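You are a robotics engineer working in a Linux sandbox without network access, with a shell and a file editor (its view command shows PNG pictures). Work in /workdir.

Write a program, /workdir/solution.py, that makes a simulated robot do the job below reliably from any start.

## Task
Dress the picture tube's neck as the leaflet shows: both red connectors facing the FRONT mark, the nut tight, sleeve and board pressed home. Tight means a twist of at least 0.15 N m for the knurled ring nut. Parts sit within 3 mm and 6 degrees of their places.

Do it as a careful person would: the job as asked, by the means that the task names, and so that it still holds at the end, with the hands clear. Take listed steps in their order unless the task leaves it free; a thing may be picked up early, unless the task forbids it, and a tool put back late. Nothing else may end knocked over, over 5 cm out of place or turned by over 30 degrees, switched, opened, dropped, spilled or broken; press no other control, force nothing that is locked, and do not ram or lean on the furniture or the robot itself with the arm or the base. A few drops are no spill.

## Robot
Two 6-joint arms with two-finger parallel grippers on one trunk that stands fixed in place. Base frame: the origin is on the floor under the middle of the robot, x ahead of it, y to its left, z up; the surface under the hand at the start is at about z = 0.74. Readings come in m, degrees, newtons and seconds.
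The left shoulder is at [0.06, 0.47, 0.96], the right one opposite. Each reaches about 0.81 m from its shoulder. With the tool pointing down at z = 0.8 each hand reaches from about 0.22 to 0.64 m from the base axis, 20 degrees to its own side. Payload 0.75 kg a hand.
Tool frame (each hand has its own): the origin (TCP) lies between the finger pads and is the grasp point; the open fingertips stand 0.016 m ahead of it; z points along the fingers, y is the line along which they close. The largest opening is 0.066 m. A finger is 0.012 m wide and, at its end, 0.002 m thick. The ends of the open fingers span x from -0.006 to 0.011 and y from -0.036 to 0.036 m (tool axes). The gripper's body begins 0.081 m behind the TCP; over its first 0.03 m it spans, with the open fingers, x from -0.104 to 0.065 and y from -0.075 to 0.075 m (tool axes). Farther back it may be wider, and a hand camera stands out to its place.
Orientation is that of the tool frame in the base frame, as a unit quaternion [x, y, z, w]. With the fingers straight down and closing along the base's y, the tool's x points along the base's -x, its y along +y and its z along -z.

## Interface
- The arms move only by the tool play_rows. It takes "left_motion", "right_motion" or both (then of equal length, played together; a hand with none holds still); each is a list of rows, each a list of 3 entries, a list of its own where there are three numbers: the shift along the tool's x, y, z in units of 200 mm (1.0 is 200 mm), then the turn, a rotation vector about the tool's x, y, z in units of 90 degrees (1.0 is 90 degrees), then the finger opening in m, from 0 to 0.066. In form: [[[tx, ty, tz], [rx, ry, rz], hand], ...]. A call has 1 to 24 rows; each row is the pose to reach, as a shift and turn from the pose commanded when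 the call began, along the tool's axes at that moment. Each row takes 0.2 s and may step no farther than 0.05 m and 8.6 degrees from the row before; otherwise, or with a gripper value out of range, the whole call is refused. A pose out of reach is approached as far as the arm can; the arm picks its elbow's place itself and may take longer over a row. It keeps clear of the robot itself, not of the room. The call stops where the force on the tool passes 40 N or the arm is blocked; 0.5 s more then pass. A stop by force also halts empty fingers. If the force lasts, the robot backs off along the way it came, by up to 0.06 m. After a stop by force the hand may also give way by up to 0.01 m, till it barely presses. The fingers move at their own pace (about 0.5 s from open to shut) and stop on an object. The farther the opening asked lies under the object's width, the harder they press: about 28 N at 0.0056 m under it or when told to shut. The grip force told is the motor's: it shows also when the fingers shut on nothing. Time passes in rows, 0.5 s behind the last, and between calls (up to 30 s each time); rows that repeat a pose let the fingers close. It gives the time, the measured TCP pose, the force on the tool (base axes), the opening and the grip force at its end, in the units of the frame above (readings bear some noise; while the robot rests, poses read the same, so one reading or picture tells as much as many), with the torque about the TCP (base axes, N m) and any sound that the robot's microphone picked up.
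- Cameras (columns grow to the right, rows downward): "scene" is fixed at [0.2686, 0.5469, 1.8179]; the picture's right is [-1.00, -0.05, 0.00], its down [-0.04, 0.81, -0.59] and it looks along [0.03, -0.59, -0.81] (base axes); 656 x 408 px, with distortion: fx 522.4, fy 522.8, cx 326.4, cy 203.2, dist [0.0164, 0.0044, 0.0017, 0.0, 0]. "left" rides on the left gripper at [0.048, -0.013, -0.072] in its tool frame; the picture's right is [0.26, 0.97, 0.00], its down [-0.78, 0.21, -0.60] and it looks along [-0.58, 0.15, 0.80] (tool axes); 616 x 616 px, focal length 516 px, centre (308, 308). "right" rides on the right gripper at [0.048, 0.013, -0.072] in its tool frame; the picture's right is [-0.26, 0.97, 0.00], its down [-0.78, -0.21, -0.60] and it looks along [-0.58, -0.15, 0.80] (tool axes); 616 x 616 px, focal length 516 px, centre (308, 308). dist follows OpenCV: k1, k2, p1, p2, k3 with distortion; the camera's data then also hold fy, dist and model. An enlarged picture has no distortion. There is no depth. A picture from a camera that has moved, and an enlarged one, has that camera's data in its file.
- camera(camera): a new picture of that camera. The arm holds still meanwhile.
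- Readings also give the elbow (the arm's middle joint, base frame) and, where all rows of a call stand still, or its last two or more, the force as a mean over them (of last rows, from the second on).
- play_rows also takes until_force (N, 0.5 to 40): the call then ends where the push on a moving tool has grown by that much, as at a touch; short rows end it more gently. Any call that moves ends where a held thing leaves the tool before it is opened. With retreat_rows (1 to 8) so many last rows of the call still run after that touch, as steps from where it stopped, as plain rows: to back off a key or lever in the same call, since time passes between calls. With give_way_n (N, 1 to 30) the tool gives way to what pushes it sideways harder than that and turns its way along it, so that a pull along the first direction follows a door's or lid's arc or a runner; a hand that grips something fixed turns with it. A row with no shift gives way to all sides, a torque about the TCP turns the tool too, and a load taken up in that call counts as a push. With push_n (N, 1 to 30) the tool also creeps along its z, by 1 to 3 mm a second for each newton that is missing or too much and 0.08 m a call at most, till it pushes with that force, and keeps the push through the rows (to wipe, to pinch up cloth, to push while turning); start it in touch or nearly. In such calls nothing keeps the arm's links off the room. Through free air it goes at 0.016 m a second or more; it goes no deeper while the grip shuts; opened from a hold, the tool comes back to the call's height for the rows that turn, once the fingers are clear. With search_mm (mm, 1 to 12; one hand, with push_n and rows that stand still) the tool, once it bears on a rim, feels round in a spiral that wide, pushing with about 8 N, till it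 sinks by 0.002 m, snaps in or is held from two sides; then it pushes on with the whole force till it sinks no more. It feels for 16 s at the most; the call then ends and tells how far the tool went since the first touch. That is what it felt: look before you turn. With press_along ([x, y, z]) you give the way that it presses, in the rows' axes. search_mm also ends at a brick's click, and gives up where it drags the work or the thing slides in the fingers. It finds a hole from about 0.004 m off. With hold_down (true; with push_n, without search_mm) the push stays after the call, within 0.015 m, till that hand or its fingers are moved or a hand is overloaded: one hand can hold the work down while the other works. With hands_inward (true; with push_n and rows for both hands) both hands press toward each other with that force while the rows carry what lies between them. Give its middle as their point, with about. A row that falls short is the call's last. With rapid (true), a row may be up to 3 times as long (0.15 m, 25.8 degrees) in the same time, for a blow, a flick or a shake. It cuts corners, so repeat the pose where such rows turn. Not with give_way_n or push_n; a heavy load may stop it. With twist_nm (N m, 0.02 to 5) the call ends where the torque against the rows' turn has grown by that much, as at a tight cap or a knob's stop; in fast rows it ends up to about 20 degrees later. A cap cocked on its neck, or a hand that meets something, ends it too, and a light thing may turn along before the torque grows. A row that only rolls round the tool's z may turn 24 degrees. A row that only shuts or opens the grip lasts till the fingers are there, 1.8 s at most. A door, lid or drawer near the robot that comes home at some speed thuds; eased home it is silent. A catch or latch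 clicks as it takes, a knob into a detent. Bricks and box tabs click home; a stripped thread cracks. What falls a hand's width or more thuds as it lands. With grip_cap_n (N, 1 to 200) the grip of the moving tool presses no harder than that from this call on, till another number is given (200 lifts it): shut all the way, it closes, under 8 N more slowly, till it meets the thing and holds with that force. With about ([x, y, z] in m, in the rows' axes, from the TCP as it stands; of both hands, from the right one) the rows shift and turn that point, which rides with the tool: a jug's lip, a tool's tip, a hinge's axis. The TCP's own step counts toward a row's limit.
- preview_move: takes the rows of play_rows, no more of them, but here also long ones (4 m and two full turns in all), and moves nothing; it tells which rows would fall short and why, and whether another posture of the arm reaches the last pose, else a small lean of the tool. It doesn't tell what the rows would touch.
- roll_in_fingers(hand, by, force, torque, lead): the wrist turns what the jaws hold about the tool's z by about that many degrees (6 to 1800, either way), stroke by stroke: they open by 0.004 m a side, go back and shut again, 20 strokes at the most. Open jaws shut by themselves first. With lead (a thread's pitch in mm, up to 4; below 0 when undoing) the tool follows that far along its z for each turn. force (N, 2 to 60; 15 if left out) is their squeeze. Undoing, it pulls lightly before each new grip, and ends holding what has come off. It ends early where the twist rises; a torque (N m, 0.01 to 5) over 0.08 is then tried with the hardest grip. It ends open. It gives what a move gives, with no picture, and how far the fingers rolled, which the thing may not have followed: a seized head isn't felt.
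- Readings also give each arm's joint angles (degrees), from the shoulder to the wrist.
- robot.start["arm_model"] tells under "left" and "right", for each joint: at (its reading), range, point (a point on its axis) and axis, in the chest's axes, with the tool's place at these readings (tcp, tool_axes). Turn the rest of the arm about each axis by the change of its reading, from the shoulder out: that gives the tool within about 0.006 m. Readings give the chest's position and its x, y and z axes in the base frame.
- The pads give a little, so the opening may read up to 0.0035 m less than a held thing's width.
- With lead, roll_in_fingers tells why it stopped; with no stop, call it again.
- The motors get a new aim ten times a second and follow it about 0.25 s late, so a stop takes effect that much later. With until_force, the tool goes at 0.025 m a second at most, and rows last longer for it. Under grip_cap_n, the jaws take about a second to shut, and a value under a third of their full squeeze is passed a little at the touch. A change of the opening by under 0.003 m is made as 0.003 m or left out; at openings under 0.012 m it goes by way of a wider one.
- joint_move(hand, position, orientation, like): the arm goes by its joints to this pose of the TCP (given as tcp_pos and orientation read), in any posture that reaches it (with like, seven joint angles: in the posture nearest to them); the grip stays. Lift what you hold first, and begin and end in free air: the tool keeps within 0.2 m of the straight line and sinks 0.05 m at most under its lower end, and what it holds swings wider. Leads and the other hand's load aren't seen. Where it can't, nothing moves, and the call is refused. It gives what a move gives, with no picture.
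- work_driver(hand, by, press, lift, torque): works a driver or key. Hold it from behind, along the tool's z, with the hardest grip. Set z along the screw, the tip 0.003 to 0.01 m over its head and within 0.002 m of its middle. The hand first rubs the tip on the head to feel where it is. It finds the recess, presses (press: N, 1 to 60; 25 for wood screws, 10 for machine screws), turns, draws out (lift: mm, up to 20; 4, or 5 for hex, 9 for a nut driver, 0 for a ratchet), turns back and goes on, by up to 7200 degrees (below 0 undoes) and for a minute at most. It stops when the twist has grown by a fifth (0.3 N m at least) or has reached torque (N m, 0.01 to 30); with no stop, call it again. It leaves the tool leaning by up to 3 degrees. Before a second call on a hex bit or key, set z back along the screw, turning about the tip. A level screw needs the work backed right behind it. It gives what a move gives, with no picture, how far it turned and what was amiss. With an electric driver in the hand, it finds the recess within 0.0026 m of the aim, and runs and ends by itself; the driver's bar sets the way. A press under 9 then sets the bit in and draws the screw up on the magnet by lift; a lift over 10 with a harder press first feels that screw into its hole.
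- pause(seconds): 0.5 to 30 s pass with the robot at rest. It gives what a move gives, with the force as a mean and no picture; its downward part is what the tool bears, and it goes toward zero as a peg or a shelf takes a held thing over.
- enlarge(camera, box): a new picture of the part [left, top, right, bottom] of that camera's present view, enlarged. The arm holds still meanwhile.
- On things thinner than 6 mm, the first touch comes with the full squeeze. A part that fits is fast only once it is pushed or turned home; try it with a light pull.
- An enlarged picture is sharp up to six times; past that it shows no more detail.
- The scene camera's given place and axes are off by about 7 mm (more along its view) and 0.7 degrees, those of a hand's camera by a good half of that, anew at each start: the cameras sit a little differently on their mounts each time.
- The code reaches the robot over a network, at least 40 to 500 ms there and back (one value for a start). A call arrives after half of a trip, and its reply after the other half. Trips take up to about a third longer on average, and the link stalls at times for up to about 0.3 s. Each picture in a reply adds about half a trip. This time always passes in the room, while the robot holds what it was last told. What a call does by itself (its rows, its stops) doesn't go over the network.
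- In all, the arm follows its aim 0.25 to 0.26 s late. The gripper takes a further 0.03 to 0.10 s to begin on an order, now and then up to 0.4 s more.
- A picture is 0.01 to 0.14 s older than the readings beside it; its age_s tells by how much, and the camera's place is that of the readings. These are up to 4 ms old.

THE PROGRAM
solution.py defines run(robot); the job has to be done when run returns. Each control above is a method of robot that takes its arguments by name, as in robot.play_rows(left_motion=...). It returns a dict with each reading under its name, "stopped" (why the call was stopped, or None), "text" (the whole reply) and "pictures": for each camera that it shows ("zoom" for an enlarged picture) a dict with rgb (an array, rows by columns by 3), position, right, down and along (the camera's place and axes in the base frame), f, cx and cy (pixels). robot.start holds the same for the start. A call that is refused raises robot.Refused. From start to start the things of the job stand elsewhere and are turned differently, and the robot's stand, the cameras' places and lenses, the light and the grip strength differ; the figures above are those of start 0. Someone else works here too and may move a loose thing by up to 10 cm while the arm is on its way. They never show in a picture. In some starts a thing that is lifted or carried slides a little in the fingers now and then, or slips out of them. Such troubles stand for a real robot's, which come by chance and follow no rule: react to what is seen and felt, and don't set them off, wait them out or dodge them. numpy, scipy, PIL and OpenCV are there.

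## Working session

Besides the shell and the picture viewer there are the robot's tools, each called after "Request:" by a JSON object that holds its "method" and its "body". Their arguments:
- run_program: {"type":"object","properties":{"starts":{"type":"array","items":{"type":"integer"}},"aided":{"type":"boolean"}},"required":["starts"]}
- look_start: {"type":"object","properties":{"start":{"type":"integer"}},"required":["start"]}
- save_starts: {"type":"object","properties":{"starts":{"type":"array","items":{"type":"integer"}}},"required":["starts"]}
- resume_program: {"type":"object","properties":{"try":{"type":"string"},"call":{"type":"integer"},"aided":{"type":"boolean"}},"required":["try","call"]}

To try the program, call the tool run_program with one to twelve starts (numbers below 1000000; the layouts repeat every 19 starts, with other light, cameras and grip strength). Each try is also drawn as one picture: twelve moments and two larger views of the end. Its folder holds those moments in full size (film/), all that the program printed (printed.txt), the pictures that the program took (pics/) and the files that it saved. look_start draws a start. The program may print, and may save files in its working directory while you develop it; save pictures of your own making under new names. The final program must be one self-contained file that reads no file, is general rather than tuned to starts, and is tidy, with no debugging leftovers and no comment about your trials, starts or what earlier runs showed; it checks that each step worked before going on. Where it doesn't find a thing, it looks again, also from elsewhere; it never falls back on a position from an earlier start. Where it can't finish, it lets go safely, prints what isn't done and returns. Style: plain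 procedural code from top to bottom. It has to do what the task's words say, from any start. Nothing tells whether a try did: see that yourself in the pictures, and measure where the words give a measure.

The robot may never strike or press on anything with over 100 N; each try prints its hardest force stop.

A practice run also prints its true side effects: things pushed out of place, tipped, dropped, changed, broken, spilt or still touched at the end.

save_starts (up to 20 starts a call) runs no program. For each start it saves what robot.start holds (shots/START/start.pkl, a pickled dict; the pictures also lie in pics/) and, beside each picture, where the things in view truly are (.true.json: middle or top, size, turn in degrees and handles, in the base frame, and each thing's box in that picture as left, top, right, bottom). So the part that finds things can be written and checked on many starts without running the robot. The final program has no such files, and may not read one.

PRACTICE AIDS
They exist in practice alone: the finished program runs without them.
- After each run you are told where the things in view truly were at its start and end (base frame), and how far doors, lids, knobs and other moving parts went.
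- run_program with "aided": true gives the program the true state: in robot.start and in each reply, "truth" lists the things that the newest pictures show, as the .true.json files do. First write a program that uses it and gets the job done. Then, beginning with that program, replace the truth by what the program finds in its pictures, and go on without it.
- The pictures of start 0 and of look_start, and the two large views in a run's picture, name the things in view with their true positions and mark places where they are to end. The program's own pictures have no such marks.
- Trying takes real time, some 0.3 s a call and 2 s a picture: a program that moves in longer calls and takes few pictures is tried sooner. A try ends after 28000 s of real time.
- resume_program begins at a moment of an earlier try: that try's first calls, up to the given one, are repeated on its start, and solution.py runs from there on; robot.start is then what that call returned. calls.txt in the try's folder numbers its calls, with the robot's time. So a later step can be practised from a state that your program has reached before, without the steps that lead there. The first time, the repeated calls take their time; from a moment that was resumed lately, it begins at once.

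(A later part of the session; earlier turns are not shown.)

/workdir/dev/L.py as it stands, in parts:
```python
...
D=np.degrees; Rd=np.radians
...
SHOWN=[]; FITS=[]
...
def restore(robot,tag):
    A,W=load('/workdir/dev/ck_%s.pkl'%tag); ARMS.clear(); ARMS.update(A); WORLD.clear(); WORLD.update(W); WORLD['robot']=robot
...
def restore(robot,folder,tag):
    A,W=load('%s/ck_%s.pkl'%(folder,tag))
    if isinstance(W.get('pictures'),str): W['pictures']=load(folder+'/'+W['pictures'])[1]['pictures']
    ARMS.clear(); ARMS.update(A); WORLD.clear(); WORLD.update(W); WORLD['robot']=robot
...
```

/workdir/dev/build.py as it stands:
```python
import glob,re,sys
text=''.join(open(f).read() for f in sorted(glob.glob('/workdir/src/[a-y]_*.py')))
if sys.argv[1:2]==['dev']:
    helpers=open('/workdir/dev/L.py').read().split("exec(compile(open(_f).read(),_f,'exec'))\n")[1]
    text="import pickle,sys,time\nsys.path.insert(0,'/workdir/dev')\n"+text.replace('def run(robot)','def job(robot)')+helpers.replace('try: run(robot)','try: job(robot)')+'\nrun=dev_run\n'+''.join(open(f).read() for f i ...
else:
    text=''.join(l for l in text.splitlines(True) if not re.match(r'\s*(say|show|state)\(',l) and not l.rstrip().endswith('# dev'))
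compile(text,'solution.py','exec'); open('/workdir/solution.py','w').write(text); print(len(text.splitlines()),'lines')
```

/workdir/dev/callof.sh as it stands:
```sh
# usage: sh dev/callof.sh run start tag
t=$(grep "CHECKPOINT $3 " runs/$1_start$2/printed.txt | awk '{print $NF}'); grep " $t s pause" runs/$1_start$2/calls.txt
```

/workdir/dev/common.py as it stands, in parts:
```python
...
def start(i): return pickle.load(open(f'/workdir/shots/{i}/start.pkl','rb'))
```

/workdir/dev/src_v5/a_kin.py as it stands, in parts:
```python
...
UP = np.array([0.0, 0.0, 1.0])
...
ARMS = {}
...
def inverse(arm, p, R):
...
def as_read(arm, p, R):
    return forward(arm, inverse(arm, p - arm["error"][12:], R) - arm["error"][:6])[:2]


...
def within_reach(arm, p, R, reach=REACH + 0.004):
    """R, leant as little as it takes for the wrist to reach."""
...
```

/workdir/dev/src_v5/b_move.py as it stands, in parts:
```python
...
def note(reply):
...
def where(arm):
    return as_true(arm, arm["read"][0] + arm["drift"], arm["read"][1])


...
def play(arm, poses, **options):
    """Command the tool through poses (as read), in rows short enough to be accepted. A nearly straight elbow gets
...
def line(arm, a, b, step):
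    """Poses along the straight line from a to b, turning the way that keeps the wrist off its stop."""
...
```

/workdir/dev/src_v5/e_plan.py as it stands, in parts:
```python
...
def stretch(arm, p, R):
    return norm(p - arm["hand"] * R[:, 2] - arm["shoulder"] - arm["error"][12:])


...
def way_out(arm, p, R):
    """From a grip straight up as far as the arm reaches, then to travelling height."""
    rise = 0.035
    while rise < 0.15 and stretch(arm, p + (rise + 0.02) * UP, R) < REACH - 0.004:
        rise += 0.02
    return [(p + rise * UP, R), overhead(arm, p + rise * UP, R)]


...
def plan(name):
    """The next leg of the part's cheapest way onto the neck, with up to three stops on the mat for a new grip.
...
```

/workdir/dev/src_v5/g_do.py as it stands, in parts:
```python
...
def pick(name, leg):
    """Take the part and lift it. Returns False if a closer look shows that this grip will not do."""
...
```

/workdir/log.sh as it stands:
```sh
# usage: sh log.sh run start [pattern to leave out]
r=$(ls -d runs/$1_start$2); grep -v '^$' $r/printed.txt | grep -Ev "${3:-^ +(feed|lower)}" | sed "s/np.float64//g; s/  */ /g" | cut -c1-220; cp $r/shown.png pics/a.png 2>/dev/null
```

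```bash
cd /workdir && for s in 69 23 70 74 71 76 77 78 79 81 82 83; do echo == $s; grep -E 'stroke' runs/043_start$s/printed.txt | sed 's/np.float64//g; s/  */ /g' | cut -c1-200; done
```

```text
== 69
stroke [ 7. 140. 160.]
 stroke [0.08 0.05 0.05 0.03 0.05 0.04 0.08 0.08 0.02 0.03 0.02] [ 3.3 -1.9 -21.1] lag [ 4.1 -0.2 1.8] 0.0 F [ 0. -3. 1.] o 39.8
 stroke [0. 0.03 0. 0.04 0.08 0.03 0. 0.05 0.04 0.07 0. ] [ 2.6 -1.7 -23.1] lag [ 3.2 -0.3 4.2] 0.1 F [-0. -3. 1.] o 38.9
 stroke [0.02 0.04 0.02 0.02 0.02 0.04 0.03 0.04 0.03 0.07 0.02] [ 2.8 -1.7 -20.1] lag [ 3.8 -0.7 6.2] 0.2 F [-1. -3. 1.] o 39.8
 stroke [0.01 0.08 0.01 0.01 0.04 0.03 0.05 0.05 0.04 0.04 0.02] [ 4.1 -2.6 -22. ] lag [ 3.6 -0.9 2.6] 0.0 F [-2. -5. -4.] o 38.6
 stroke [0.04 0.02 0.02 0.02 0.04 0.02 0.01 0.07 0.02 0. 0. ] [ 3.8 -2.3 -23.6] lag [ 4.2 -0.1 4.7] 0.4 F [-1. -3. -1.] o 39.8
 stroke [ 0.01 0.06 0.04 0.03 0.03 0.01 0.03 0.01 -0.02 0.02 0.03] [ 3.5 -2. -23.4] lag [4.7 1.8 7.4] -0.1 F [-1. -3. -0.] o 38.6
 stroke [0.05 0.03 0.06 0.03 0.07 0.2 0.23 0.27 0.34 0.39 0.43] [ 1.6 0.4 -23.3] lag [ 3.6 -1.8 1.6] 2.4 F [-1. -3. 0.] o 39.8
== 23
stroke [ 35. 100. 100.]
 stroke [0.12 0.11 0.07 0.03 0.08 0.09 0.1 0.14] [ -3.8 0.4 -18.3] lag [ 0.9 -2.8 -0.6] 0.2 F [-4. -7. -2.] o 38.9
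 stroke [0.11 0.08 0.11 0. 0.05 0.13 0.07 0.07 0.13] [ -4.6 0.9 -19.5] lag [-0.3 -2.7 -4.3] 0.3 F [-4. -8. -0.] o 39.6
 stroke [] [ 0.4 -4.3 -22.6] lag [-0.9 -0.5 3.4] 0.3 F [-4. -3. 0.] o 39.9
 stroke [] [ 0.1 -3.6 -23.9] lag [ 0.7 -1.9 1.5] -0.3 F [ 0. -0. 3.] o 39.9
 stroke [0.08 0.08 0.07 0.01 0.05 0.07 0.1 0.12] [ -4.1 0.5 -20.8] lag [ 1. -2.4 0.1] 0.8 F [-2. -6. -1.] o 39.9
 stroke [0.09 0.1 0.05 0. 0.06 0.08 0.08 0.1 ] [ -4.3 0.8 -21.2] lag [ 0. -1.7 -0.9] 1.2 F [-4. -6. -0.] o 38.9
 stroke [] [ 0.5 -4.6 -23. ] lag [ 0.9 -0.5 2.9] -0.0 F [-2. -1. 1.] o 39.6
 stroke [] [ 0.7 -5.6 -24.3] lag [ 1.4 -3.3 -0.2] -0.3 F [0. 0. 2.] o 39.3
 stroke [0.14 0.06 0.1 0.04 0.08 0.06 0.13 0.11 0.15] [ -2.2 0.3 -18.6] lag [-1.1 0.1 -1.6] 0.7 F [-4. -6. -1.] o 38.6
 stroke [0.09 0.09 0. 0. 0.05 0.1 0.09 0.15] [ -4.4 0.5 -19.8] lag [ 0.9 -2.1 1.7] -0.1 F [-3. -7. 0.] o 39.3
 stroke [0.11 0.09 0.11 0.01 0.05 0.08 0.11 0.13] [ -4.7 0.4 -21.7] lag [ 0.5 -2.9 -2. ] -0.5 F [-3. -8. -3.] o 39.9
 stroke [0.11 0.1 0.1 0.04 0.07 0.07 0.09 0.02] [ -3.6 0.5 -20.1] lag [ 0.2 0.2 -0.8] -0.3 F [ 0. -1. -0.] o 38.9
 stroke [0.12 0.12 0.12 0.08 0.05 0.04 0.06 0.14 0.09 0.15] [ -5. 0.5 -19.7] lag [ 1.1 -1.6 -0.8] -0.2 F [-1. -5. -3.] o 39.6
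 stroke [0.06 0.11 0.06 0.01 0.05 0.21 0.24 0.27 0.16 0.33 0.4 0.48] [ -4.7 0.3 -19.7] lag [-0.7 -1.5 0.5] 1.2 F [-5. -8. -2.] o 38.6
== 70
stroke [ 0. 60. 160.]
 stroke [0.02 0.02 0.02] [ 2.3 0.5 -25.1] lag [ 0.7 0.6 -5.6] 0.0 F [ 5. 6. -0.] o 39.0
 stroke [0.02 0.02 0.03 0.03 0.03 0.02 0.07 0.04 0. 0.03 0.03] [ -0.9 -3.4 -23.5] lag [ 0.6 1.1 -1.7] 0.1 F [ 0. 2. -5.] o 40.0
 stroke [ 0.03 0.04 0.03 0.03 0.03 0.05 0.04 0.04 0.05 0.06 -0.01] [ -0.6 -2.7 -25. ] lag [ 0.4 -0.3 -3. ] 0.2 F [ 3. 3. -1.] o 39.0
 stroke [ 0.01 0.04 0.03 0.03 0.06 0.04 0.03 0.07 0.02 -0.01 0. ] [ -1.1 -3.5 -24.1] lag [-0.4 0.8 -3.4] -0.5 F [ 4. 5. -1.] o 40.0
 stroke [ 0.03 0.03 0.03 -0.01 0.04 0.01 0.03 0.02 0.05 0.04 0.04] [ -1.1 -4. -22.1] lag [ 0.7 0.2 -2.6] 0.2 F [ 0. -0. -5.] o 39.0
 stroke [0. 0.01 0.02 0.06 0.09 0.01 0.01 0.03 0.04 0.05 0.07] [ -1.2 -3.9 -22.7] lag [ 0.4 2.2 -2.9] -0.3 F [ 3. 4. -1.] o 40.0
 stroke [ 0.03 0.05 -0.01 0.02 0.09 0.01 0.08 0.07 0.06 0.03 0.09] [ -0.8 -3.8 -23.1] lag [ 0.4 0.7 -2.8] 0.1 F [0. 3. 1.] o 39.0
 stroke [0.01 0.07 0.2 0.25 0.3 0.37 0.28 0.18 0.32 0.4 0.48] [ 3.9 -0.6 -22.8] lag [ 0. 2. -1.8] 3.0 F [4. 4. 0.] o 38.7
== 74
stroke [ 0. 50. 160.]
 stroke [ 0.05 0.06 -0.02 0. 0. 0.07 0.02 0.04 -0.01 0.07 -0.02] [ -1.5 -2.9 -23.4] lag [ 1.5 -1.5 -3.8] 0.1 F [2. 3. 2.] o 39.6
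 stroke [ 0.03 0.03 0. 0.01 0.04 -0.01 0.08 0. 0.01 0.03 0.03] [ -1.2 -2.2 -24.2] lag [ 0.9 -2. -4.5] 0.6 F [ 4. 2. -1.] o 38.9
 stroke [ 0.02 0. 0.05 0.01 0. -0.01 0.02 0.06 0. 0.02 0.06] [ -1.5 -3.1 -23.4] lag [ 1.9 -1.8 -4.7] 0.5 F [5. 4. 1.] o 39.9
 stroke [ 0.05 0.02 0.04 0.07 0.01 0.04 0.04 -0.02 0.04 0.04 0. ] [ -1.9 -3.7 -21.2] lag [ 1.9 -2.3 -4.2] -0.1 F [4. 4. 1.] o 38.9
 stroke [ 0.06 0.05 -0.02 0.09 0.06 0.04 0.01 0.01 0.02 0. 0.01] [ -1.6 -3.2 -23.6] lag [-0.3 -2. -4.6] 0.2 F [3. 3. 0.] o 39.9
 stroke [ 0.01 0.01 0.03 0.02 0.05 0.05 0.02 -0.02 0.01 0.03 0.06] [ -1.7 -3.3 -23.8] lag [ 2. -2. -5.1] 0.3 F [6. 6. 0.] o 38.9
 stroke [0.06 0.03 0.02 0.04 0.07 0.19 0.25 0.23 0.33 0.39 0.41 0.3 0.17 0.25 0.46] [ 0.4 -1.6 -22.5] lag [-0.4 -0.6 -3.1] 3.4 F [ 2. 2. -0.] o 38.6
== 71
stroke [ 0. 60. 160.]
 stroke [0.06 0.03 0.03 0.02 0.02 0.03 0.03 0.03 0. 0.07 0.06] [ -1. -2.7 -21.6] lag [ 2.9 -2.6 -8.1] 0.3 F [ 1. -0. -5.] o 39.0
 stroke [0.03 0.08 0.04 0.03 0.01 0.03 0.01 0.03 0.05 0.05 0.02] [ -1. -3.3 -23.2] lag [ 2.5 -2.4 -6.8] 0.3 F [ 0. 0. -4.] o 39.7
 stroke [ 0.03 0.03 -0.01 -0.01 0.07 0.02 0.08 0.03 0.07 -0.01 0.04] [ -1. -3.7 -23.2] lag [ 3.1 -2.3 -7. ] 0.5 F [3. 3. 2.] o 39.0
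 stroke [0.06 0.05 0.05 0.02 0.01 0. 0.03 0.07 0.05 0.07 0. ] [ -1.1 -4. -24.2] lag [ 3. -2.6 -7.7] 0.0 F [7. 7. 3.] o 39.9
 stroke [ 0.06 0.03 0.03 0.03 0.06 0. 0.05 0.07 0.05 0.03 -0.01] [ -1.3 -3.9 -24.1] lag [ 2.8 -2.1 -7.2] 0.3 F [ 2. 3. -2.] o 39.0
 stroke [0. 0.03 0.04 0.02 0.02 0.04 0.06 0.06 0.04 0.06 0.02] [ -0.9 -3.6 -22.6] lag [ 2.5 -2.7 -6.8] 0.3 F [2. 2. 2.] o 39.9
 stroke [0.04 0.04 0.01 0. 0.04 0.22 0.26 0.37 0.4 0.48] [ 3.1 -3.4 -20.7] lag [ 0.8 -1.1 -11.7] 3.4 F [8. 8. 1.] o 38.6
== 76
stroke [ 0. 50. 160.]
 stroke [ 0.07 0.04 0.01 0.05 0.01 0.08 0.02 0. 0.04 -0.01 0.07] [ -0.5 -2. -24.2] lag [ 1.6 1.4 -2.9] 0.2 F [4. 4. 1.] o 38.6
 stroke [ 0.06 0.05 0.05 0.01 0.06 -0.03 0. 0.03 0.02 0.06 0.03] [ -0.9 -2.5 -23.6] lag [ 1.2 0.5 -3. ] 0.1 F [ 3. 3. -2.] o 40.0
 stroke [0.06 0.04 0.05 0.04 0.09 0. 0.05 0.03 0.03 0.01 0.02] [ -0.9 -2.4 -23.7] lag [ 1.6 1.5 -3. ] -0.0 F [3. 1. 1.] o 38.6
 stroke [-0.01 0.07 0.01 0.02 0. 0.06 -0.02 0.02 0.02 0.01 0.07] [ -1. -2.3 -23.1] lag [ 2.7 1. -2.6] 0.5 F [ 4. 4. -4.] o 40.0
 stroke [0.03 0.06 0.01 0.05 0.03 0.07 0.02 0.02 0.03 0.01 0.02] [ -1.4 -3.2 -24.1] lag [ 3.4 1.3 -3.5] 0.3 F [ 5. 4. -4.] o 38.6
 stroke [0.04 0.06 0.09 0.02 0.01 0.05 0.07 0.07 0.04 0.08 0.04] [ -1.1 -2.7 -22.7] lag [ 1.9 1. -3.6] 0.3 F [ 7. 4. -3.] o 40.0
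 stroke [0.06 0.07 0.06 0.09 0.05 0.23 0.23 0.34 0.39 0.48] [ 1.5 -1.9 -23.8] lag [ 1.2 0.4 -2.7] 3.3 F [4. 4. 3.] o 38.6
== 77
stroke [ 0. 50. 160.]
 stroke [0.03 0.04 0.05 0.05 0.06 0.07 0.07 0.05 0.03 0.09 0.05] [ -2.3 -3.8 -22.8] lag [ 1. -2.9 -8.7] 0.1 F [5. 5. 2.] o 38.8
 stroke [0.02 0.03 0.02 0.01 0.04 0.02 0.04 0.04 0.02 0.03 0.04] [ -2.8 -5.2 -23. ] lag [ 1.9 -3.7 -9.3] 0.1 F [ 1. -0. -7.] o 39.8
 stroke [] [ 1. 1.3 -25.7] lag [ 0.8 -1. 1.9] -0.4 F [4. 4. 7.] o 39.0
 stroke [ 0.02 0.02 0.07 0.05 0.05 0.06 0.04 0.04 0.04 -0.01 0.02] [ -2.2 -3.8 -23.4] lag [ 0.9 -3.5 -6.8] -0.0 F [3. 2. 2.] o 38.8
 stroke [ 0.05 -0.01 0.09 0.03 0.02 0. -0.02 0.06 0.05 0.08 0. ] [ -1.8 -3.2 -24. ] lag [ 0.2 -3.9 -11.8] -0.1 F [ 5. 5. -0.] o 39.8
 stroke [ 0.11 0.06 0.03 0. 0.01 0.01 0.04 0.04 0.03 0.03 -0.01] [ -2.3 -3.9 -23.6] lag [ 1.8 -3.1 -7.5] 0.0 F [5. 5. 2.] o 38.8
 stroke [0.02 0.05 0.08 0.05 0.03 0.03 0.03 0.08 0.03 0.05 0.01] [ -2.5 -3.9 -23.7] lag [ 0.9 -2.9 -7.3] -0.1 F [ 0. 2. -1.] o 39.8
 stroke [0.03 0.03 0.06 0.05 0.05 0.09 0.16 0.21 0.31 0.37 0.41 0.49] [ 0.7 -4.2 -23.2] lag [ 1.4 -2.4 -7.3] 3.3 F [ 2. 1. -1.] o 38.8
== 78
stroke [ 0. 50. 160.]
 stroke [0.08 0.06 0.05 0.03 0.05 0.03 0.06 0.09 0.06 0.08 0.03] [ -0.7 -2.2 -22.9] lag [ 1.5 -1.5 -5.8] 0.2 F [ 3. 1. -1.] o 39.5
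 stroke [0.01 0.05 0.07 0.05 0.02 0.03 0.02 0.04 0.04 0.04 0.05] [ -1.9 -4.4 -24.4] lag [ 2.4 -1.7 -6.5] 0.4 F [6. 5. 0.] o 39.2
 stroke [0.07 0.01 0.03 0.05 0.08 0.08 0.06 0.04 0.03 0.03 0.01] [ -1.9 -4.3 -24.7] lag [ 1.4 -1. -6.1] -0.0 F [6. 4. 1.] o 39.5
 stroke [0.04 0.01 0.06 0.02 0.08 0.01 0.04 0.01 0.03 0.03 0.01] [ -1.7 -4. -23.2] lag [ 2.3 -1. -5.9] 0.3 F [6. 5. 2.] o 39.2
 stroke [0.05 0.05 0.07 0.05 0.02 0.05 0.08 0.03 0.04 0.06 0. ] [ -1.4 -3.8 -23.2] lag [ 2.1 -1.2 -5.9] 0.4 F [5. 5. 0.] o 39.5
 stroke [ 0.07 0.04 0.01 0.02 0.08 0.07 0.09 -0.02 0.04 0.05 0.07] [ -1.5 -3.8 -22.9] lag [ 1.9 -0.7 -5.2] 0.5 F [4. 4. 1.] o 39.2
 stroke [0.06 0.05 0.02 0. 0.08 0.17 0.22 0.12 0.27 0.31 0.35 0.35 0.45] [ 0. -0.7 -23.5] lag [-0.6 2.9 -3.8] 3.6 F [ 5. 4. -3.] o 38.5
== 79
stroke [ 0. 50. 160.]
 stroke [] [ 0.6 1.7 -25. ] lag [ 0.5 -0.7 3.5] 0.0 F [-1. -0. 2.] o 39.9
 stroke [-0.01 0. 0.04 0.09 0.03 0. 0.07 0.04 0.05 0.03 0.04] [ -1.1 -2.3 -21.6] lag [ 0.2 -1. -5.8] 0.3 F [ 2. 2. -0.] o 39.9
 stroke [0.05 0.04 0.06 0.05 0.07 0.03 0.04 0.05 0.02 0. 0.04] [ -1.5 -3.3 -24.5] lag [ 0.7 -0.5 -6.6] 0.5 F [ 4. 5. -1.] o 38.6
 stroke [0.04 0.04 0. 0.04 0.07 0.06 0.07 0.07 0.01 0.05 0.04] [ -1.6 -2.4 -24.6] lag [-0.3 -0.8 -8. ] 0.5 F [ 0. 0. -7.] o 39.9
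 stroke [] [ 1.5 1.9 -25.6] lag [1.2 0. 4.7] 0.1 F [-2. -2. 6.] o 38.6
 stroke [ 0.03 0.03 0.04 0.02 0.01 0.03 -0.02 0.07 0.04 0. 0.06] [ -1.3 -2.2 -25. ] lag [ 0. -1.1 -7.2] 0.4 F [ 2. 2. -2.] o 38.6
 stroke [0.03 0.03 0.05 0.02 0.05 0.04 0.04 0. 0.03 0.04 0.04] [ -1.1 -2.3 -23.4] lag [ 1.4 -1.9 -6.8] 0.2 F [ 0. -2. -3.] o 39.9
 stroke [ 0.03 0.02 0.04 -0.01 0.06 0.01 0.02 0.04 0.02 0.03 0.04] [ -1.5 -2.3 -24.5] lag [ 0.9 -0.1 -7.5] 0.3 F [ 8. 8. -1.] o 38.6
 stroke [0.06 0.04 0.04 0.05 0.03 0.06 0.12 0.21 0.25 0.37 0.43] [ 1.1 -3. -21.7] lag [ 0.8 -2. -5.5] 2.5 F [ 2. 1. -2.] o 39.9
== 81
stroke [ 0. 50. 160.]
 stroke [0.06 0.05 0.06 0.02 0.05 0.02 0.04 0.03 0. 0.02 0.04] [ -0.9 -1.9 -24.2] lag [ 1.3 0.2 -3.8] 0.2 F [ 3. 2. -1.] o 39.7
 stroke [0.1 0.04 0.04 0.02 0.04 0.04 0.04 0.03 0.05 0. 0.03] [ -1.6 -3.7 -24.9] lag [ 1.4 0.7 -4.7] 0.6 F [ 2. 4. -4.] o 39.1
 stroke [0.01 0.07 0.02 0.02 0.05 0.05 0.05 0. 0.03 0.01 0.05] [ -0.7 -1.9 -22.8] lag [ 0.8 -0.8 -3. ] 0.5 F [ 3. 4. -0.] o 39.7
 stroke [ 0.04 -0.01 0.04 0.05 0. 0.05 0.08 0.03 0.06 0.03 0.03] [ -1. -2.3 -24.5] lag [-0.1 0.5 -5.6] 0.2 F [ 4. 4. -2.] o 39.3
 stroke [0.05 0.07 0.05 0.05 0.05 0.08 0.08 0.09 0.08 0.02 0.01] [ -1.2 -2.8 -24.2] lag [ 0.8 -0.8 -4.8] 0.0 F [ 2. 2. -10.] o 39.7
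 stroke [0.03 0.06 0.03 0.06 0.05 0.03 0.03 0.03 0.06 0.02 0.01] [ -1.3 -3.2 -23.9] lag [ 2. 0.8 -5.6] 0.4 F [ 4. 4. -2.] o 39.3
 stroke [0.04 0.04 0.03 0.08 0.01 0.14 0.15 0.21 0.26 0.29 0.33 0.39 0.5 ] [ 0.7 -1.4 -23.9] lag [-0.4 2.4 -3.8] 3.3 F [6. 7. 1.] o 38.6
== 82
stroke [ 35. 100. 100.]
 stroke [] [ -0. -4.5 -22.2] lag [ -1.1 0.8 -10.2] 0.1 F [2. 2. 0.] o 39.1
 stroke [0.08 0.05 0.01 0.05 0.11 0.09 0.12] [ -4.7 -0.1 -21.6] lag [ 0.5 -0.4 -0.4] 0.3 F [-2. -4. -1.] o 39.1
 stroke [0.04 0.12 0.13 0.07 0.07 0. 0.09 0.09 0.13] [ -4.4 -0.2 -18.9] lag [-0.4 -0.8 -4.7] -0.0 F [-2. -5. 1.] o 39.9
 stroke [0.1 0.09 0.04 0.05 0.01 0.1 0.13 0.09 0.14] [ -3.6 0.5 -21.5] lag [0.6 0.9 0.4] -0.2 F [-2. -6. -2.] o 38.8
 stroke [0.11 0.09 0.07 0.02 0.08 0.12 0.09 0.07 0.1 ] [ -2.4 0.4 -18.4] lag [-0.8 0.9 -0.2] -0.5 F [-5. -9. -2.] o 39.1
 stroke [0.09 0.06 0.02 0.06 0.07 0.06 0.09] [ -3.7 0.3 -20.3] lag [-0. 1.2 1.7] -0.6 F [-3. -6. -0.] o 39.9
 stroke [0.1 0.06 0.01 0.02 0.07 0.04 0.12] [ -3.2 -0. -18.1] lag [-0.1 0.3 -0.7] 0.3 F [-3. -6. -1.] o 39.5
 stroke [0.1 0.13 0.1 0.02 0.03 0.08 0.09 0.12 0.12] [ -2.7 0.1 -19.7] lag [-1.4 1.8 0.2] -0.2 F [-3. -6. -0.] o 39.1
 stroke [ 0.1 0.09 0.08 -0.01 0.04 0.08 0.11 0.12] [ -4. 0.4 -20.5] lag [0.6 1.1 0.1] -0.4 F [-3. -7. -1.] o 39.5
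 stroke [0.12 0.08 0.06 0.04 0.05 0.09 0.07 0.11 0.11] [ -3.6 0.6 -18.5] lag [-0.8 1.6 -0.5] -0.2 F [-4. -9. -2.] o 38.8
 stroke [0.08 0.08 0.07 0.06 0.07 0.1 0.19] [ -4.8 0.1 -20.5] lag [-1.3 0.5 -0.1] -0.3 F [ -7. -10. -0.] o 38.8
 stroke [0.3 0.32 0.39 0.38 0.05 0.46] [ -1.3 -1.9 -18.1] lag [ -1.4 2.7 -12. ] 1.8 F [6. 4. 0.] o 38.4
== 83
stroke [ 0. 40. 160.]
 stroke [ 0.06 0.05 0.04 0.09 0.01 0.07 0.02 -0.03 0.04 0.05 0.07] [ -1.2 -1.8 -24.4] lag [ 1.5 0.2 -5.4] 0.5 F [ 5. 3. -2.] o 40.0
 stroke [-0.01 0.03 0.03 0.03 0.02 0.03 0.05 0.06 0.02 0.04 0.02] [ -2.3 -3. -22.4] lag [ 1.8 0.7 -4.6] 0.3 F [6. 5. 1.] o 38.9
 stroke [0.03 0.01 0.02 0.06 0.02 0.08 0.05 0.03 0.05 0.03 0.01] [ -1.7 -2.1 -23.5] lag [ 2.8 -0.4 -4.8] 0.2 F [4. 4. 1.] o 40.0
 stroke [0. 0.03 0.05 0.01 0.04 0.04 0.06 0. 0. 0.02 0.08] [ -2. -2.8 -23.1] lag [ 3.5 -1. -4.7] 0.1 F [4. 1. 1.] o 38.9
 stroke [0.02 0.07 0.07 0.06 0.01 0.03 0.07 0.03 0.01 0. 0.03] [ -1.9 -3. -23.6] lag [ 2.9 -1.3 -5. ] 0.2 F [5. 3. 0.] o 40.0
 stroke [ 0.05 -0.03 0.04 0.03 0.06 0.04 0.03 0.02 0.04 0.05 -0.01] [ -1.5 -2.4 -24.2] lag [ 1.6 -0.2 -4.5] 0.3 F [ 2. 1. -1.] o 38.9
 stroke [0.03 0.05 0.03 0.05 0.03 0.15 0.2 0.23 0.3 0.19 0.1 0.46] [ 0.1 -1.4 -22.1] lag [ 1.4 1. -4.8] 3.3 F [ 2. 1. -5.] o 38.9
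```

```bash
cd /workdir && sh log.sh 043 70 'settle|feed|lower' | head -40; echo; sh log.sh 043 83 'settle|feed|lower' | sed -n '/CHECKPOINT nut/,$p'
```

```text
cradle score 1.5489316
cap rays [(0.07), (0.06), (0.16), (0.11), (0.18)]
cap rays [(0.07), (0.06), (0.16), (0.11), (0.18)]
cap rays [(0.17), (0.2), (0.01), (0.13), (0.16), (0.04), (0.03)]
cap [ 0.3597 -0.1097 0.9437] -180.0 other [ 0.8 -0.4 -0.4]
found yoke [0.415 0.091 0.738] votes 8.8
found sleeve [0.259 0.153 0.738] votes 6.7
found orange ring [ 0.431 -0.403 0.756] votes 10.7
found blue ring [ 0.457 -0.275 0.756] votes 17.2
found green ring [ 0.445 -0.339 0.756] votes 14.8
found nut [ 0.321 -0.273 0.738] votes 11.1
found board [0.255 0.075 0.738] votes 8.2
CHECKPOINT stock 201.1
leg yoke right lean 21 turn 90 cost 32 None
#0 inspect yoke [ 1.2 -0.8 -0.2] -1.5 agree 0.92
#1 inspect yoke [-0. 0. -0.3] -0.1 agree 0.92
#2 held yoke [18.5 3.2 47.7] moved [-0.2 4. 0.2] [ 0.2 -0. 0.5] sure 0.81 open 49.5
#3 held yoke [18.5 3.2 47.7] moved [ 0. -0. 0.] [ 0. 0. -0.] sure 0.88 open 49.5
HEARD None stopped in row 5 (right hand): the force on the tool passed its limit at 40 N (the readings are from after the stop); the commanded pose is now the measured one 229.6
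Looking again: the right arm was stopped: stopped in row 5 (right hand): the force on the tool passed its limit at 40 N (the readings are from after the stop); the commanded pose is now the measured one.
TROUBLE ['dress', 'fetch', 'pick', 'move']
CHECKPOINT trouble1 230.9
TRUTH yoke [0.391, 0.061, 0.781] 56.0 tilt 8
#4 held yoke [18.5 3.2 47.7] moved [-0. -0. 0.] [-0. 0. -0.] sure 0.89 open 49.5
found sleeve [0.259 0.155 0.738] votes 6.2
found orange ring [ 0.431 -0.405 0.756] votes 8.1
found blue ring [ 0.457 -0.275 0.756] votes 10.4
found green ring [ 0.445 -0.339 0.756] votes 8.8
found nut [ 0.321 -0.273 0.738] votes 7.3
found board [0.255 0.075 0.738] votes 7.5
#5stray yoke [0.419 0.093 0.738] votes 7.0 [0.42 0.0909 0.7359] tilt 1 agree 0.50
leg yoke left lean -10 turn 190 cost 46 [0.35 0.06 0.7377]
#6 inspect yoke [-0.5 2.2 0.8] -3.5 agree 0.92
#7 inspect yoke [-0.1 0.3 -0.3] -0.1 agree 0.92
#8 held yoke [-4.6 -0. 47.3] moved [-1.1 -0.1 -0.1] [ 0.2 -0. -0.9] sure 0.88 open 42.8
#9 held yoke [-4.6 -0. 47.3] moved [-0. 0. -0.] [ 0. -0. 0.] sure 0.91 open 42.8
#10 held yoke [-4.6 -0. 47.3] moved [-0. 0. 0.] [-0. -0. 0.] sure 0.95 open 42.8
leg yoke right lean 7 turn 180 cost 12 None
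#11 inspect yoke [-1. -0.7 0.5] -1.3 agree 0.82
#12 inspect yoke [-6.4 -3.7 0. ] -0.0 agree 0.03

CHECKPOINT nut 852.2
leg board right lean 35 turn 0 cost 31 None
#50 inspect board [ 2.5 -0.2 0.7] 1.0 agree 0.48
#51 inspect board [-0.5 -0.6 -0.8] -0.2 agree 0.38
Looking again: the board is not where it was.
TROUBLE ['dress', 'fetch', 'pick', 'inspect']
CHECKPOINT trouble1 867.9
TRUTH board [0.46, 0.088, 0.754] 155.0 tilt 0
#52stray board [0.465 0.089 0.741] votes 8.1 [0.4672 0.0888 0.7394] tilt 2 agree 0.36
leg board right lean 35 turn 0 cost 31 None
#53 inspect board [0.5 0.2 1.8] 0.4 agree 0.44
#54 inspect board [-0.4 -0.8 -0.6] -0.3 agree 0.38
Looking again: the board is not where it was.
TROUBLE ['dress', 'fetch', 'pick', 'inspect']
CHECKPOINT trouble2 1008.0
TRUTH board [0.46, 0.088, 0.754] 155.0 tilt 0
#55stray board [0.465 0.091 0.741] votes 3.9 [0.4672 0.089 0.7396] tilt 2 agree 0.41
leg board right lean 35 turn 0 cost 31 None
#56 inspect board [ 0.2 -0.2 1.6] -0.0 agree 0.49
#57 inspect board [-0.1 -0.6 -0.8] -0.1 agree 0.38
Looking again: the board is not where it was.
TROUBLE ['dress', 'fetch', 'pick', 'inspect']
CHECKPOINT trouble3 1151.2
TRUTH board [0.46, 0.088, 0.754] 155.0 tilt 0
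#58stray board [0.465 0.091 0.741] votes 8.1 [0.4671 0.0886 0.7397] tilt 2 agree 0.37
leg board right lean 35 turn 0 cost 31 None
#59 inspect board [0.5 0.3 1.6] 0.0 agree 0.46
#60 inspect board [-0.5 -0.8 -0.8] -0.2 agree 0.38
Looking again: the board is not where it was.
TROUBLE ['dress', 'fetch', 'pick', 'inspect']
CHECKPOINT trouble4 1291.1
TRUTH board [0.46, 0.088, 0.754] 155.0 tilt 0
#61stray board [0.465 0.091 0.741] votes 4.1 [0.4672 0.0887 0.7395] tilt 2 agree 0.39
leg board right lean 35 turn 0 cost 31 None
#62 inspect board [0.4 0.2 1.6] -0.6 agree 0.45
#63 inspect board [-0.2 -0.2 0.4] -0.0 agree 0.45
#64 held board [20.1 0.8 32.8] moved [ 1. 0. -1.] [-0. 0. 0.] sure 0.44 open 27.0
#65 held board [20.1 0.8 32.8] moved [0. 0. 0.] [ 0. 0. -0.] sure 0.47 open 27.0
#66 held board [20.1 0.8 32.8] moved [0. 0. 0.] [ 0. -0. 0.] sure 0.46 open 27.0
#67 held board [20.1 0.8 32.8] moved [ 0. -0. -0.] [0. 0. 0.] sure 0.45 open 27.0
HEARD snap None 1465.2
bottom board 1.6 snapped True
#68 on neck board [ 0.1 -0.7 2.2] [ 0.8 1.1 -0.8] agree 0.46
CHECKPOINT board 1488.2
The neck is dressed.
```

View /workdir/runs/043_start83/shown.png

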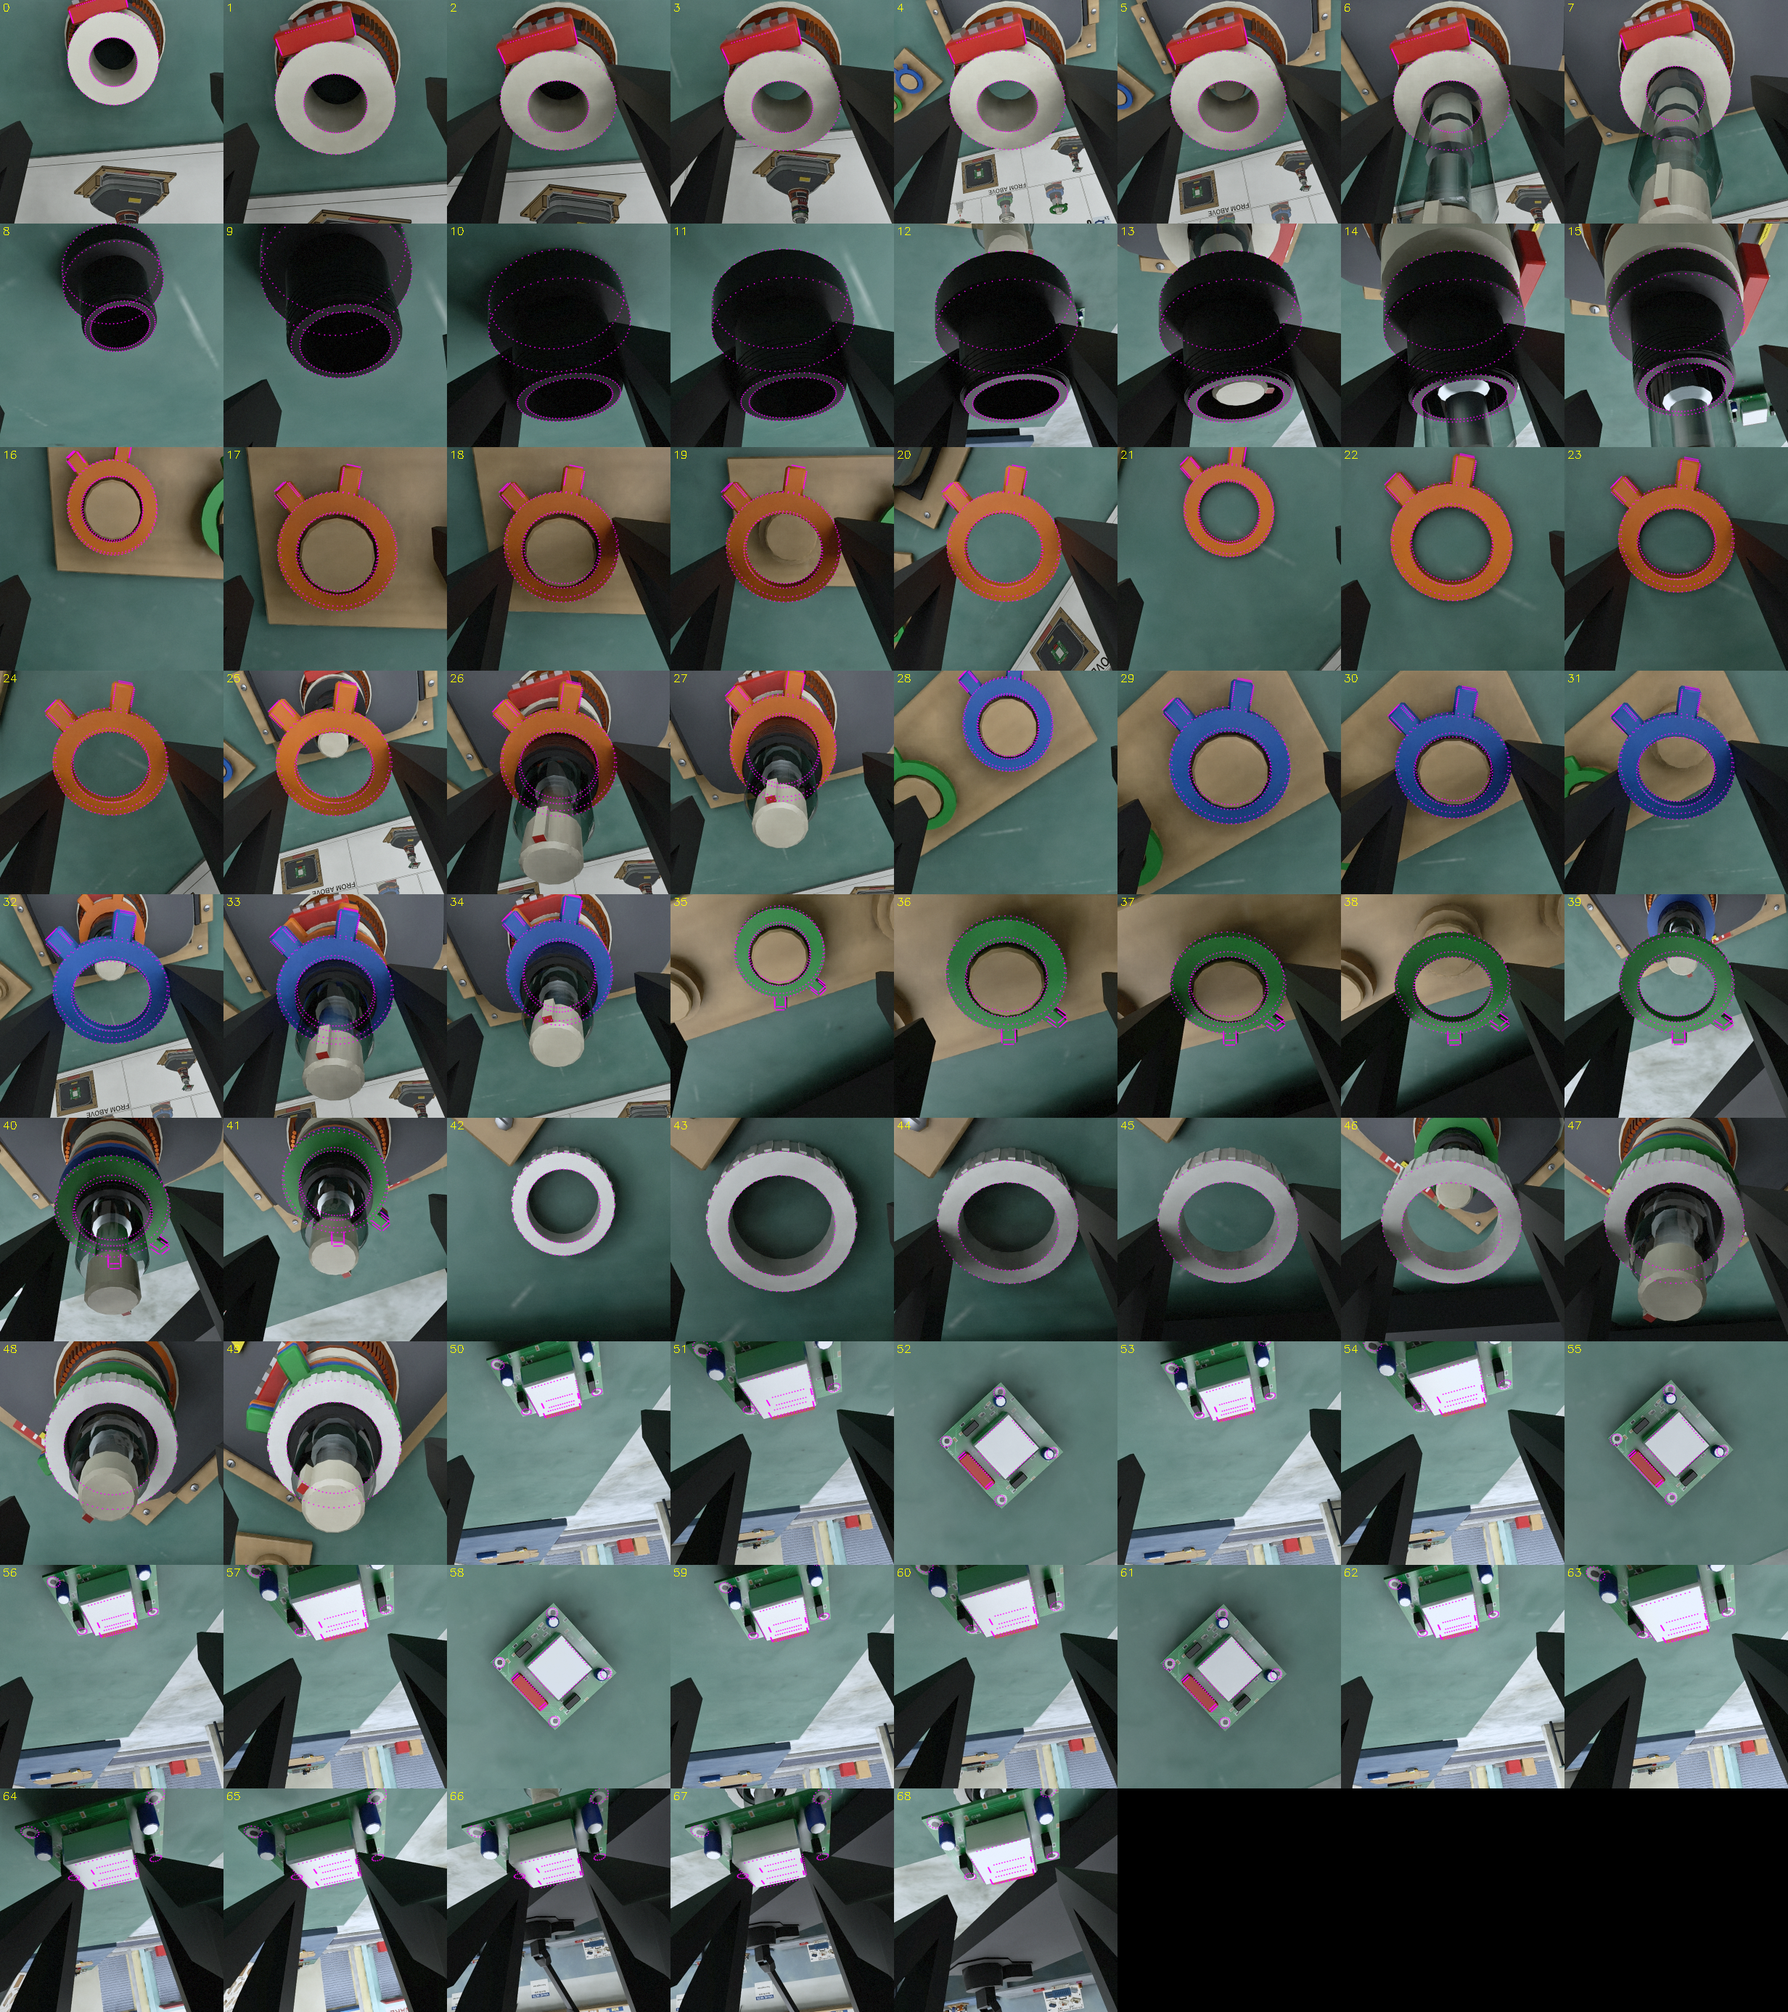

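```bash
cd /workdir && grep -h -E '^#[0-9]+ +inspect' runs/04[0-3]_*/printed.txt | awk '{print $NF, $3}' | sort -n | head -50 | tr '\n' ';'; echo; grep -h -E '^#[0-9]+ +on neck' runs/04[0-3]_*/printed.txt | awk '{print $NF, $4}' | sort -n | head -20 | tr '\n' ';'; echo;  grep -n -B4 -A2 'passed' runs/043_start70/calls.txt | cut -c1-600 | head -30; ls runs/043_start70; sed -n 100,125p runs/043_start70/calls.txt | cut -c1-200
```

```text
0.01 sleeve;0.02 nut;0.02 sleeve;0.02 yoke;0.03 sleeve;0.03 yoke;0.03 yoke;0.03 yoke;0.04 board;0.05 yoke;0.08 yoke;0.11 yoke;0.38 board;0.38 board;0.38 board;0.38 board;0.43 board;0.44 board;0.45 board;0.45 board;0.46 board;0.46 board;0.47 board;0.48 board;0.48 board;0.48 board;0.49 board;0.50 board;0.51 board;0.51 board;0.51 board;0.51 board;0.52 board;0.53 board;0.53 board;0.53 green;0.53 orange;0.54 blue;0.54 board;0.55 board;0.55 board;0.55 board;0.55 green;0.55 orange;0.55 orange;0.55 orange;0.55 orange;0.56 board;0.56 green;0.57 board;
0.05 board;0.06 board;0.06 board;0.06 board;0.06 board;0.06 board;0.07 board;0.32 blue;0.32 sleeve;0.34 sleeve;0.36 orange;0.37 blue;0.37 board;0.38 orange;0.39 blue;0.39 sleeve;0.40 sleeve;0.40 sleeve;0.41 sleeve;0.41 sleeve;
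calls.txt
ck_blue.pkl
ck_board.pkl
ck_green.pkl
ck_nut.pkl
ck_orange.pkl
ck_sleeve.pkl
ck_stock.pkl
ck_trouble1.pkl
ck_trouble2.pkl
ck_yoke.pkl
film
film.png
fits.pkl
pics
printed.txt
shown.png
solution.py
100 210.2 s enlarge
101 214.0 s play_rows
102 215.4 s play_rows
103 216.5 s play_rows
104 216.8 s enlarge
105 219.7 s play_rows
106 220.9 s play_rows
107 222.1 s play_rows
108 223.7 s play_rows
109 223.9 s enlarge
110 225.2 s play_rows
111 226.8 s play_rows
112 227.0 s enlarge
113 229.6 s play_rows
114 230.9 s pause
115 231.1 s camera
116 232.2 s play_rows
117 233.8 s play_rows
118 236.1 s play_rows
119 239.1 s play_rows
120 239.3 s enlarge
121 242.7 s play_rows
122 243.8 s play_rows
123 245.2 s play_rows
124 246.3 s play_rows
125 247.5 s play_rows
```

```bash
cd /workdir && cat > dev/x2.py <<'EOF'
def job(robot):
    restore(robot,'/workdir/runs/043_start70','trouble1')
    arm=ARMS['right']; note(robot.pause(seconds=0.5)); arm['aim']=arm['read']
    print(robot.start['text'][:1500])
    p,R=where(arm); print(p, D(inverse(arm,*arm['read'])), stretch(arm,p,R))
    g=(p-0.035*UP,R); way=way_out(arm,*g); print([(w[0],stretch(arm,*w)) for w in way])
    last=(p,R)
    for goal in way:
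        for q,Rq in line(arm,last,goal,0.035):
            r=play(arm,[as_read(arm,q,within_reach(arm,q,Rq))]*2)
            print(where(arm)[0],'aim',D(inverse(arm,*arm['aim'])).round(1),'is',r['right_joint angles'],arm['force'],r['stopped'])
            SHOWN.append(robot.camera(camera='scene')['pictures']['scene']['rgb'])
        last=goal
EOF
python3 dev/build.py dev dev/x2.py
```

```text
1596 lines
```

Request:
{"method": "resume_program", "body": {"try": "043_start70", "call": 112, "aided": true}}

```text
start 70: the program ran to its end; ended at 239 s after 15 calls; force stops 0; side effects: wj yoke is still touched; picture: runs/044_start70/film.png
truly, at the start (base frame, m): deflection yoke middle [0.415, 0.09, 0.763], turned 56.0 degrees; purity ring middle [0.429, -0.404, 0.76], turned -86.0 degrees; four-pole ring middle [0.454, -0.272, 0.76], turned -121.0 degrees; six-pole ring middle [0.442, -0.339, 0.76], turned -96.0 degrees; magnet sleeve middle [0.256, 0.155, 0.756], turned -112.0 degrees; knurled ring nut middle [0.322, -0.274, 0.745], turned 107.0 degrees; neck board middle [0.252, 0.075, 0.754], turned -93.0 degrees
truly, at the end (base frame, m): deflection yoke middle [0.382, 0.044, 1.008], turned 55.0 degrees; purity ring middle [0.429, -0.404, 0.76], turned -86.0 degrees; four-pole ring middle [0.454, -0.272, 0.76], turned -121.0 degrees; six-pole ring middle [0.442, -0.339, 0.76], turned -96.0 degrees; magnet sleeve middle [0.256, 0.155, 0.756], turned -112.0 degrees; knurled ring nut middle [0.322, -0.274, 0.745], turned 107.0 degrees; neck board middle [0.252, 0.075, 0.754], turned -93.0 degrees; leaflet middle [0.66, -0.025, 0.873], turned -87.0 degrees
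```

```bash
cd /workdir && grep -v '^$' runs/044_start70/printed.txt | cut -c1-250
```

```text
1.27 times; it has an f, cx and cy of its own
[0.4166 0.091  0.8325] [58.8776 71.5088 25.1777 -2.6491 59.8105  3.0449] 0.5911514626985385
[(array([0.4166, 0.091 , 0.8325]), np.float64(0.5911514626985385)), (array([0.3868, 0.0436, 1.0327]), np.float64(0.5915137912901686))]
[0.4167 0.0912 0.8338] aim [58.9 71.5 25.1 -2.7 59.8  3.1] is [58.9, 60.1, 0.0, 36.7, -2.8, 59.7, 3.1] [ 7.3 11.2 -3.2] None
[0.4119 0.0831 0.8699] aim [58.9 66.2 29.2 -2.6 61.1  3. ] is [58.9, 53.8, 0.0, 42.0, -2.8, 59.8, 3.0] [ 5.3  8.4 -2.9] None
[0.4068 0.0744 0.9034] aim [58.9 61.7 31.4 -2.6 63.4  3. ] is [58.9, 49.2, 0.0, 44.4, -2.8, 62.1, 2.9] [ 5.7  8.4 -2.4] None
[0.4025 0.0675 0.9336] aim [58.9 58.  32.  -2.6 66.5  2.9] is [58.9, 46.1, 0.0, 44.6, -2.7, 65.1, 2.6] [ 5.5  8.6 -2.2] None
[0.3964 0.0577 0.9663] aim [58.9 55.  31.3 -2.6 70.3  2.8] is [58.8, 42.9, 0.0, 44.0, -2.6, 69.4, 2.3] [ 1.2  4.  -4.1] None
[0.3917 0.0494 0.9987] aim [58.9 52.7 29.  -2.5 74.8  2.7] is [58.8, 40.5, 0.0, 42.2, -2.5, 73.6, 2.4] [ 0.8  1.2 -3.1] None
[0.387  0.0411 1.0327] aim [58.9 51.4 24.8 -2.5 80.2  2.6] is [58.8, 39.0, 0.0, 38.2, -2.5, 79.1, 2.4] [ 1.1  2.1 -3.3] None
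```

View /workdir/runs/044_start70/shown.png

```text
read_image /workdir/runs/044_start70/shown.png failed: ret.returncode=1, ret.stderr=b'convert: the picture is 5248x408 pixels; each side may be at most 4096\n'
```

```bash
cd /workdir && cat > dev/x2.py <<'EOF'
_play=play
def play(arm,poses,**k):
    a0=arm['aim']; r=_play(arm,poses,**k)
    if arm['load'] is not None:
        print('play from',D(inverse(arm,*a0)).round(1),a0[0].round(4))
        for p in poses: print('       ',D(inverse(arm,*p)).round(1),p[0].round(4))
        print('    is',D(inverse(arm,*arm['read'])).round(1),arm['read'][0],arm['force'],r['stopped'],r['time'])
    return r
def job(robot):
    restore(robot,'/workdir/runs/043_start70','stock')
    leg=plan('yoke'); pick('yoke',leg)
EOF
python3 dev/build.py dev dev/x2.py; sh dev/callof.sh 043 70 stock
```

```text
1594 lines
97 201.1 s pause
```

Request:
{"method": "resume_program", "body": {"try": "043_start70", "call": 97, "aided": true}}

```text
start 70: the program ran to its end; ended at 232 s after 17 calls; force stops 0; side effects: wj yoke is still touched; picture: runs/045_start70/film.png
truly, at the start (base frame, m): deflection yoke middle [0.415, 0.09, 0.763], turned 56.0 degrees; purity ring middle [0.429, -0.404, 0.76], turned -86.0 degrees; four-pole ring middle [0.454, -0.272, 0.76], turned -121.0 degrees; six-pole ring middle [0.442, -0.339, 0.76], turned -96.0 degrees; magnet sleeve middle [0.256, 0.155, 0.756], turned -112.0 degrees; knurled ring nut middle [0.322, -0.274, 0.745], turned 107.0 degrees; neck board middle [0.252, 0.075, 0.754], turned -93.0 degrees
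truly, at the end (base frame, m): deflection yoke middle [0.38, 0.044, 0.989], turned 56.0 degrees; purity ring middle [0.429, -0.404, 0.76], turned -86.0 degrees; four-pole ring middle [0.454, -0.272, 0.76], turned -121.0 degrees; six-pole ring middle [0.442, -0.339, 0.76], turned -96.0 degrees; magnet sleeve middle [0.256, 0.155, 0.756], turned -112.0 degrees; knurled ring nut middle [0.322, -0.274, 0.745], turned 107.0 degrees; neck board middle [0.252, 0.075, 0.754], turned -93.0 degrees; leaflet middle [0.66, -0.025, 0.873], turned -87.0 degrees
```

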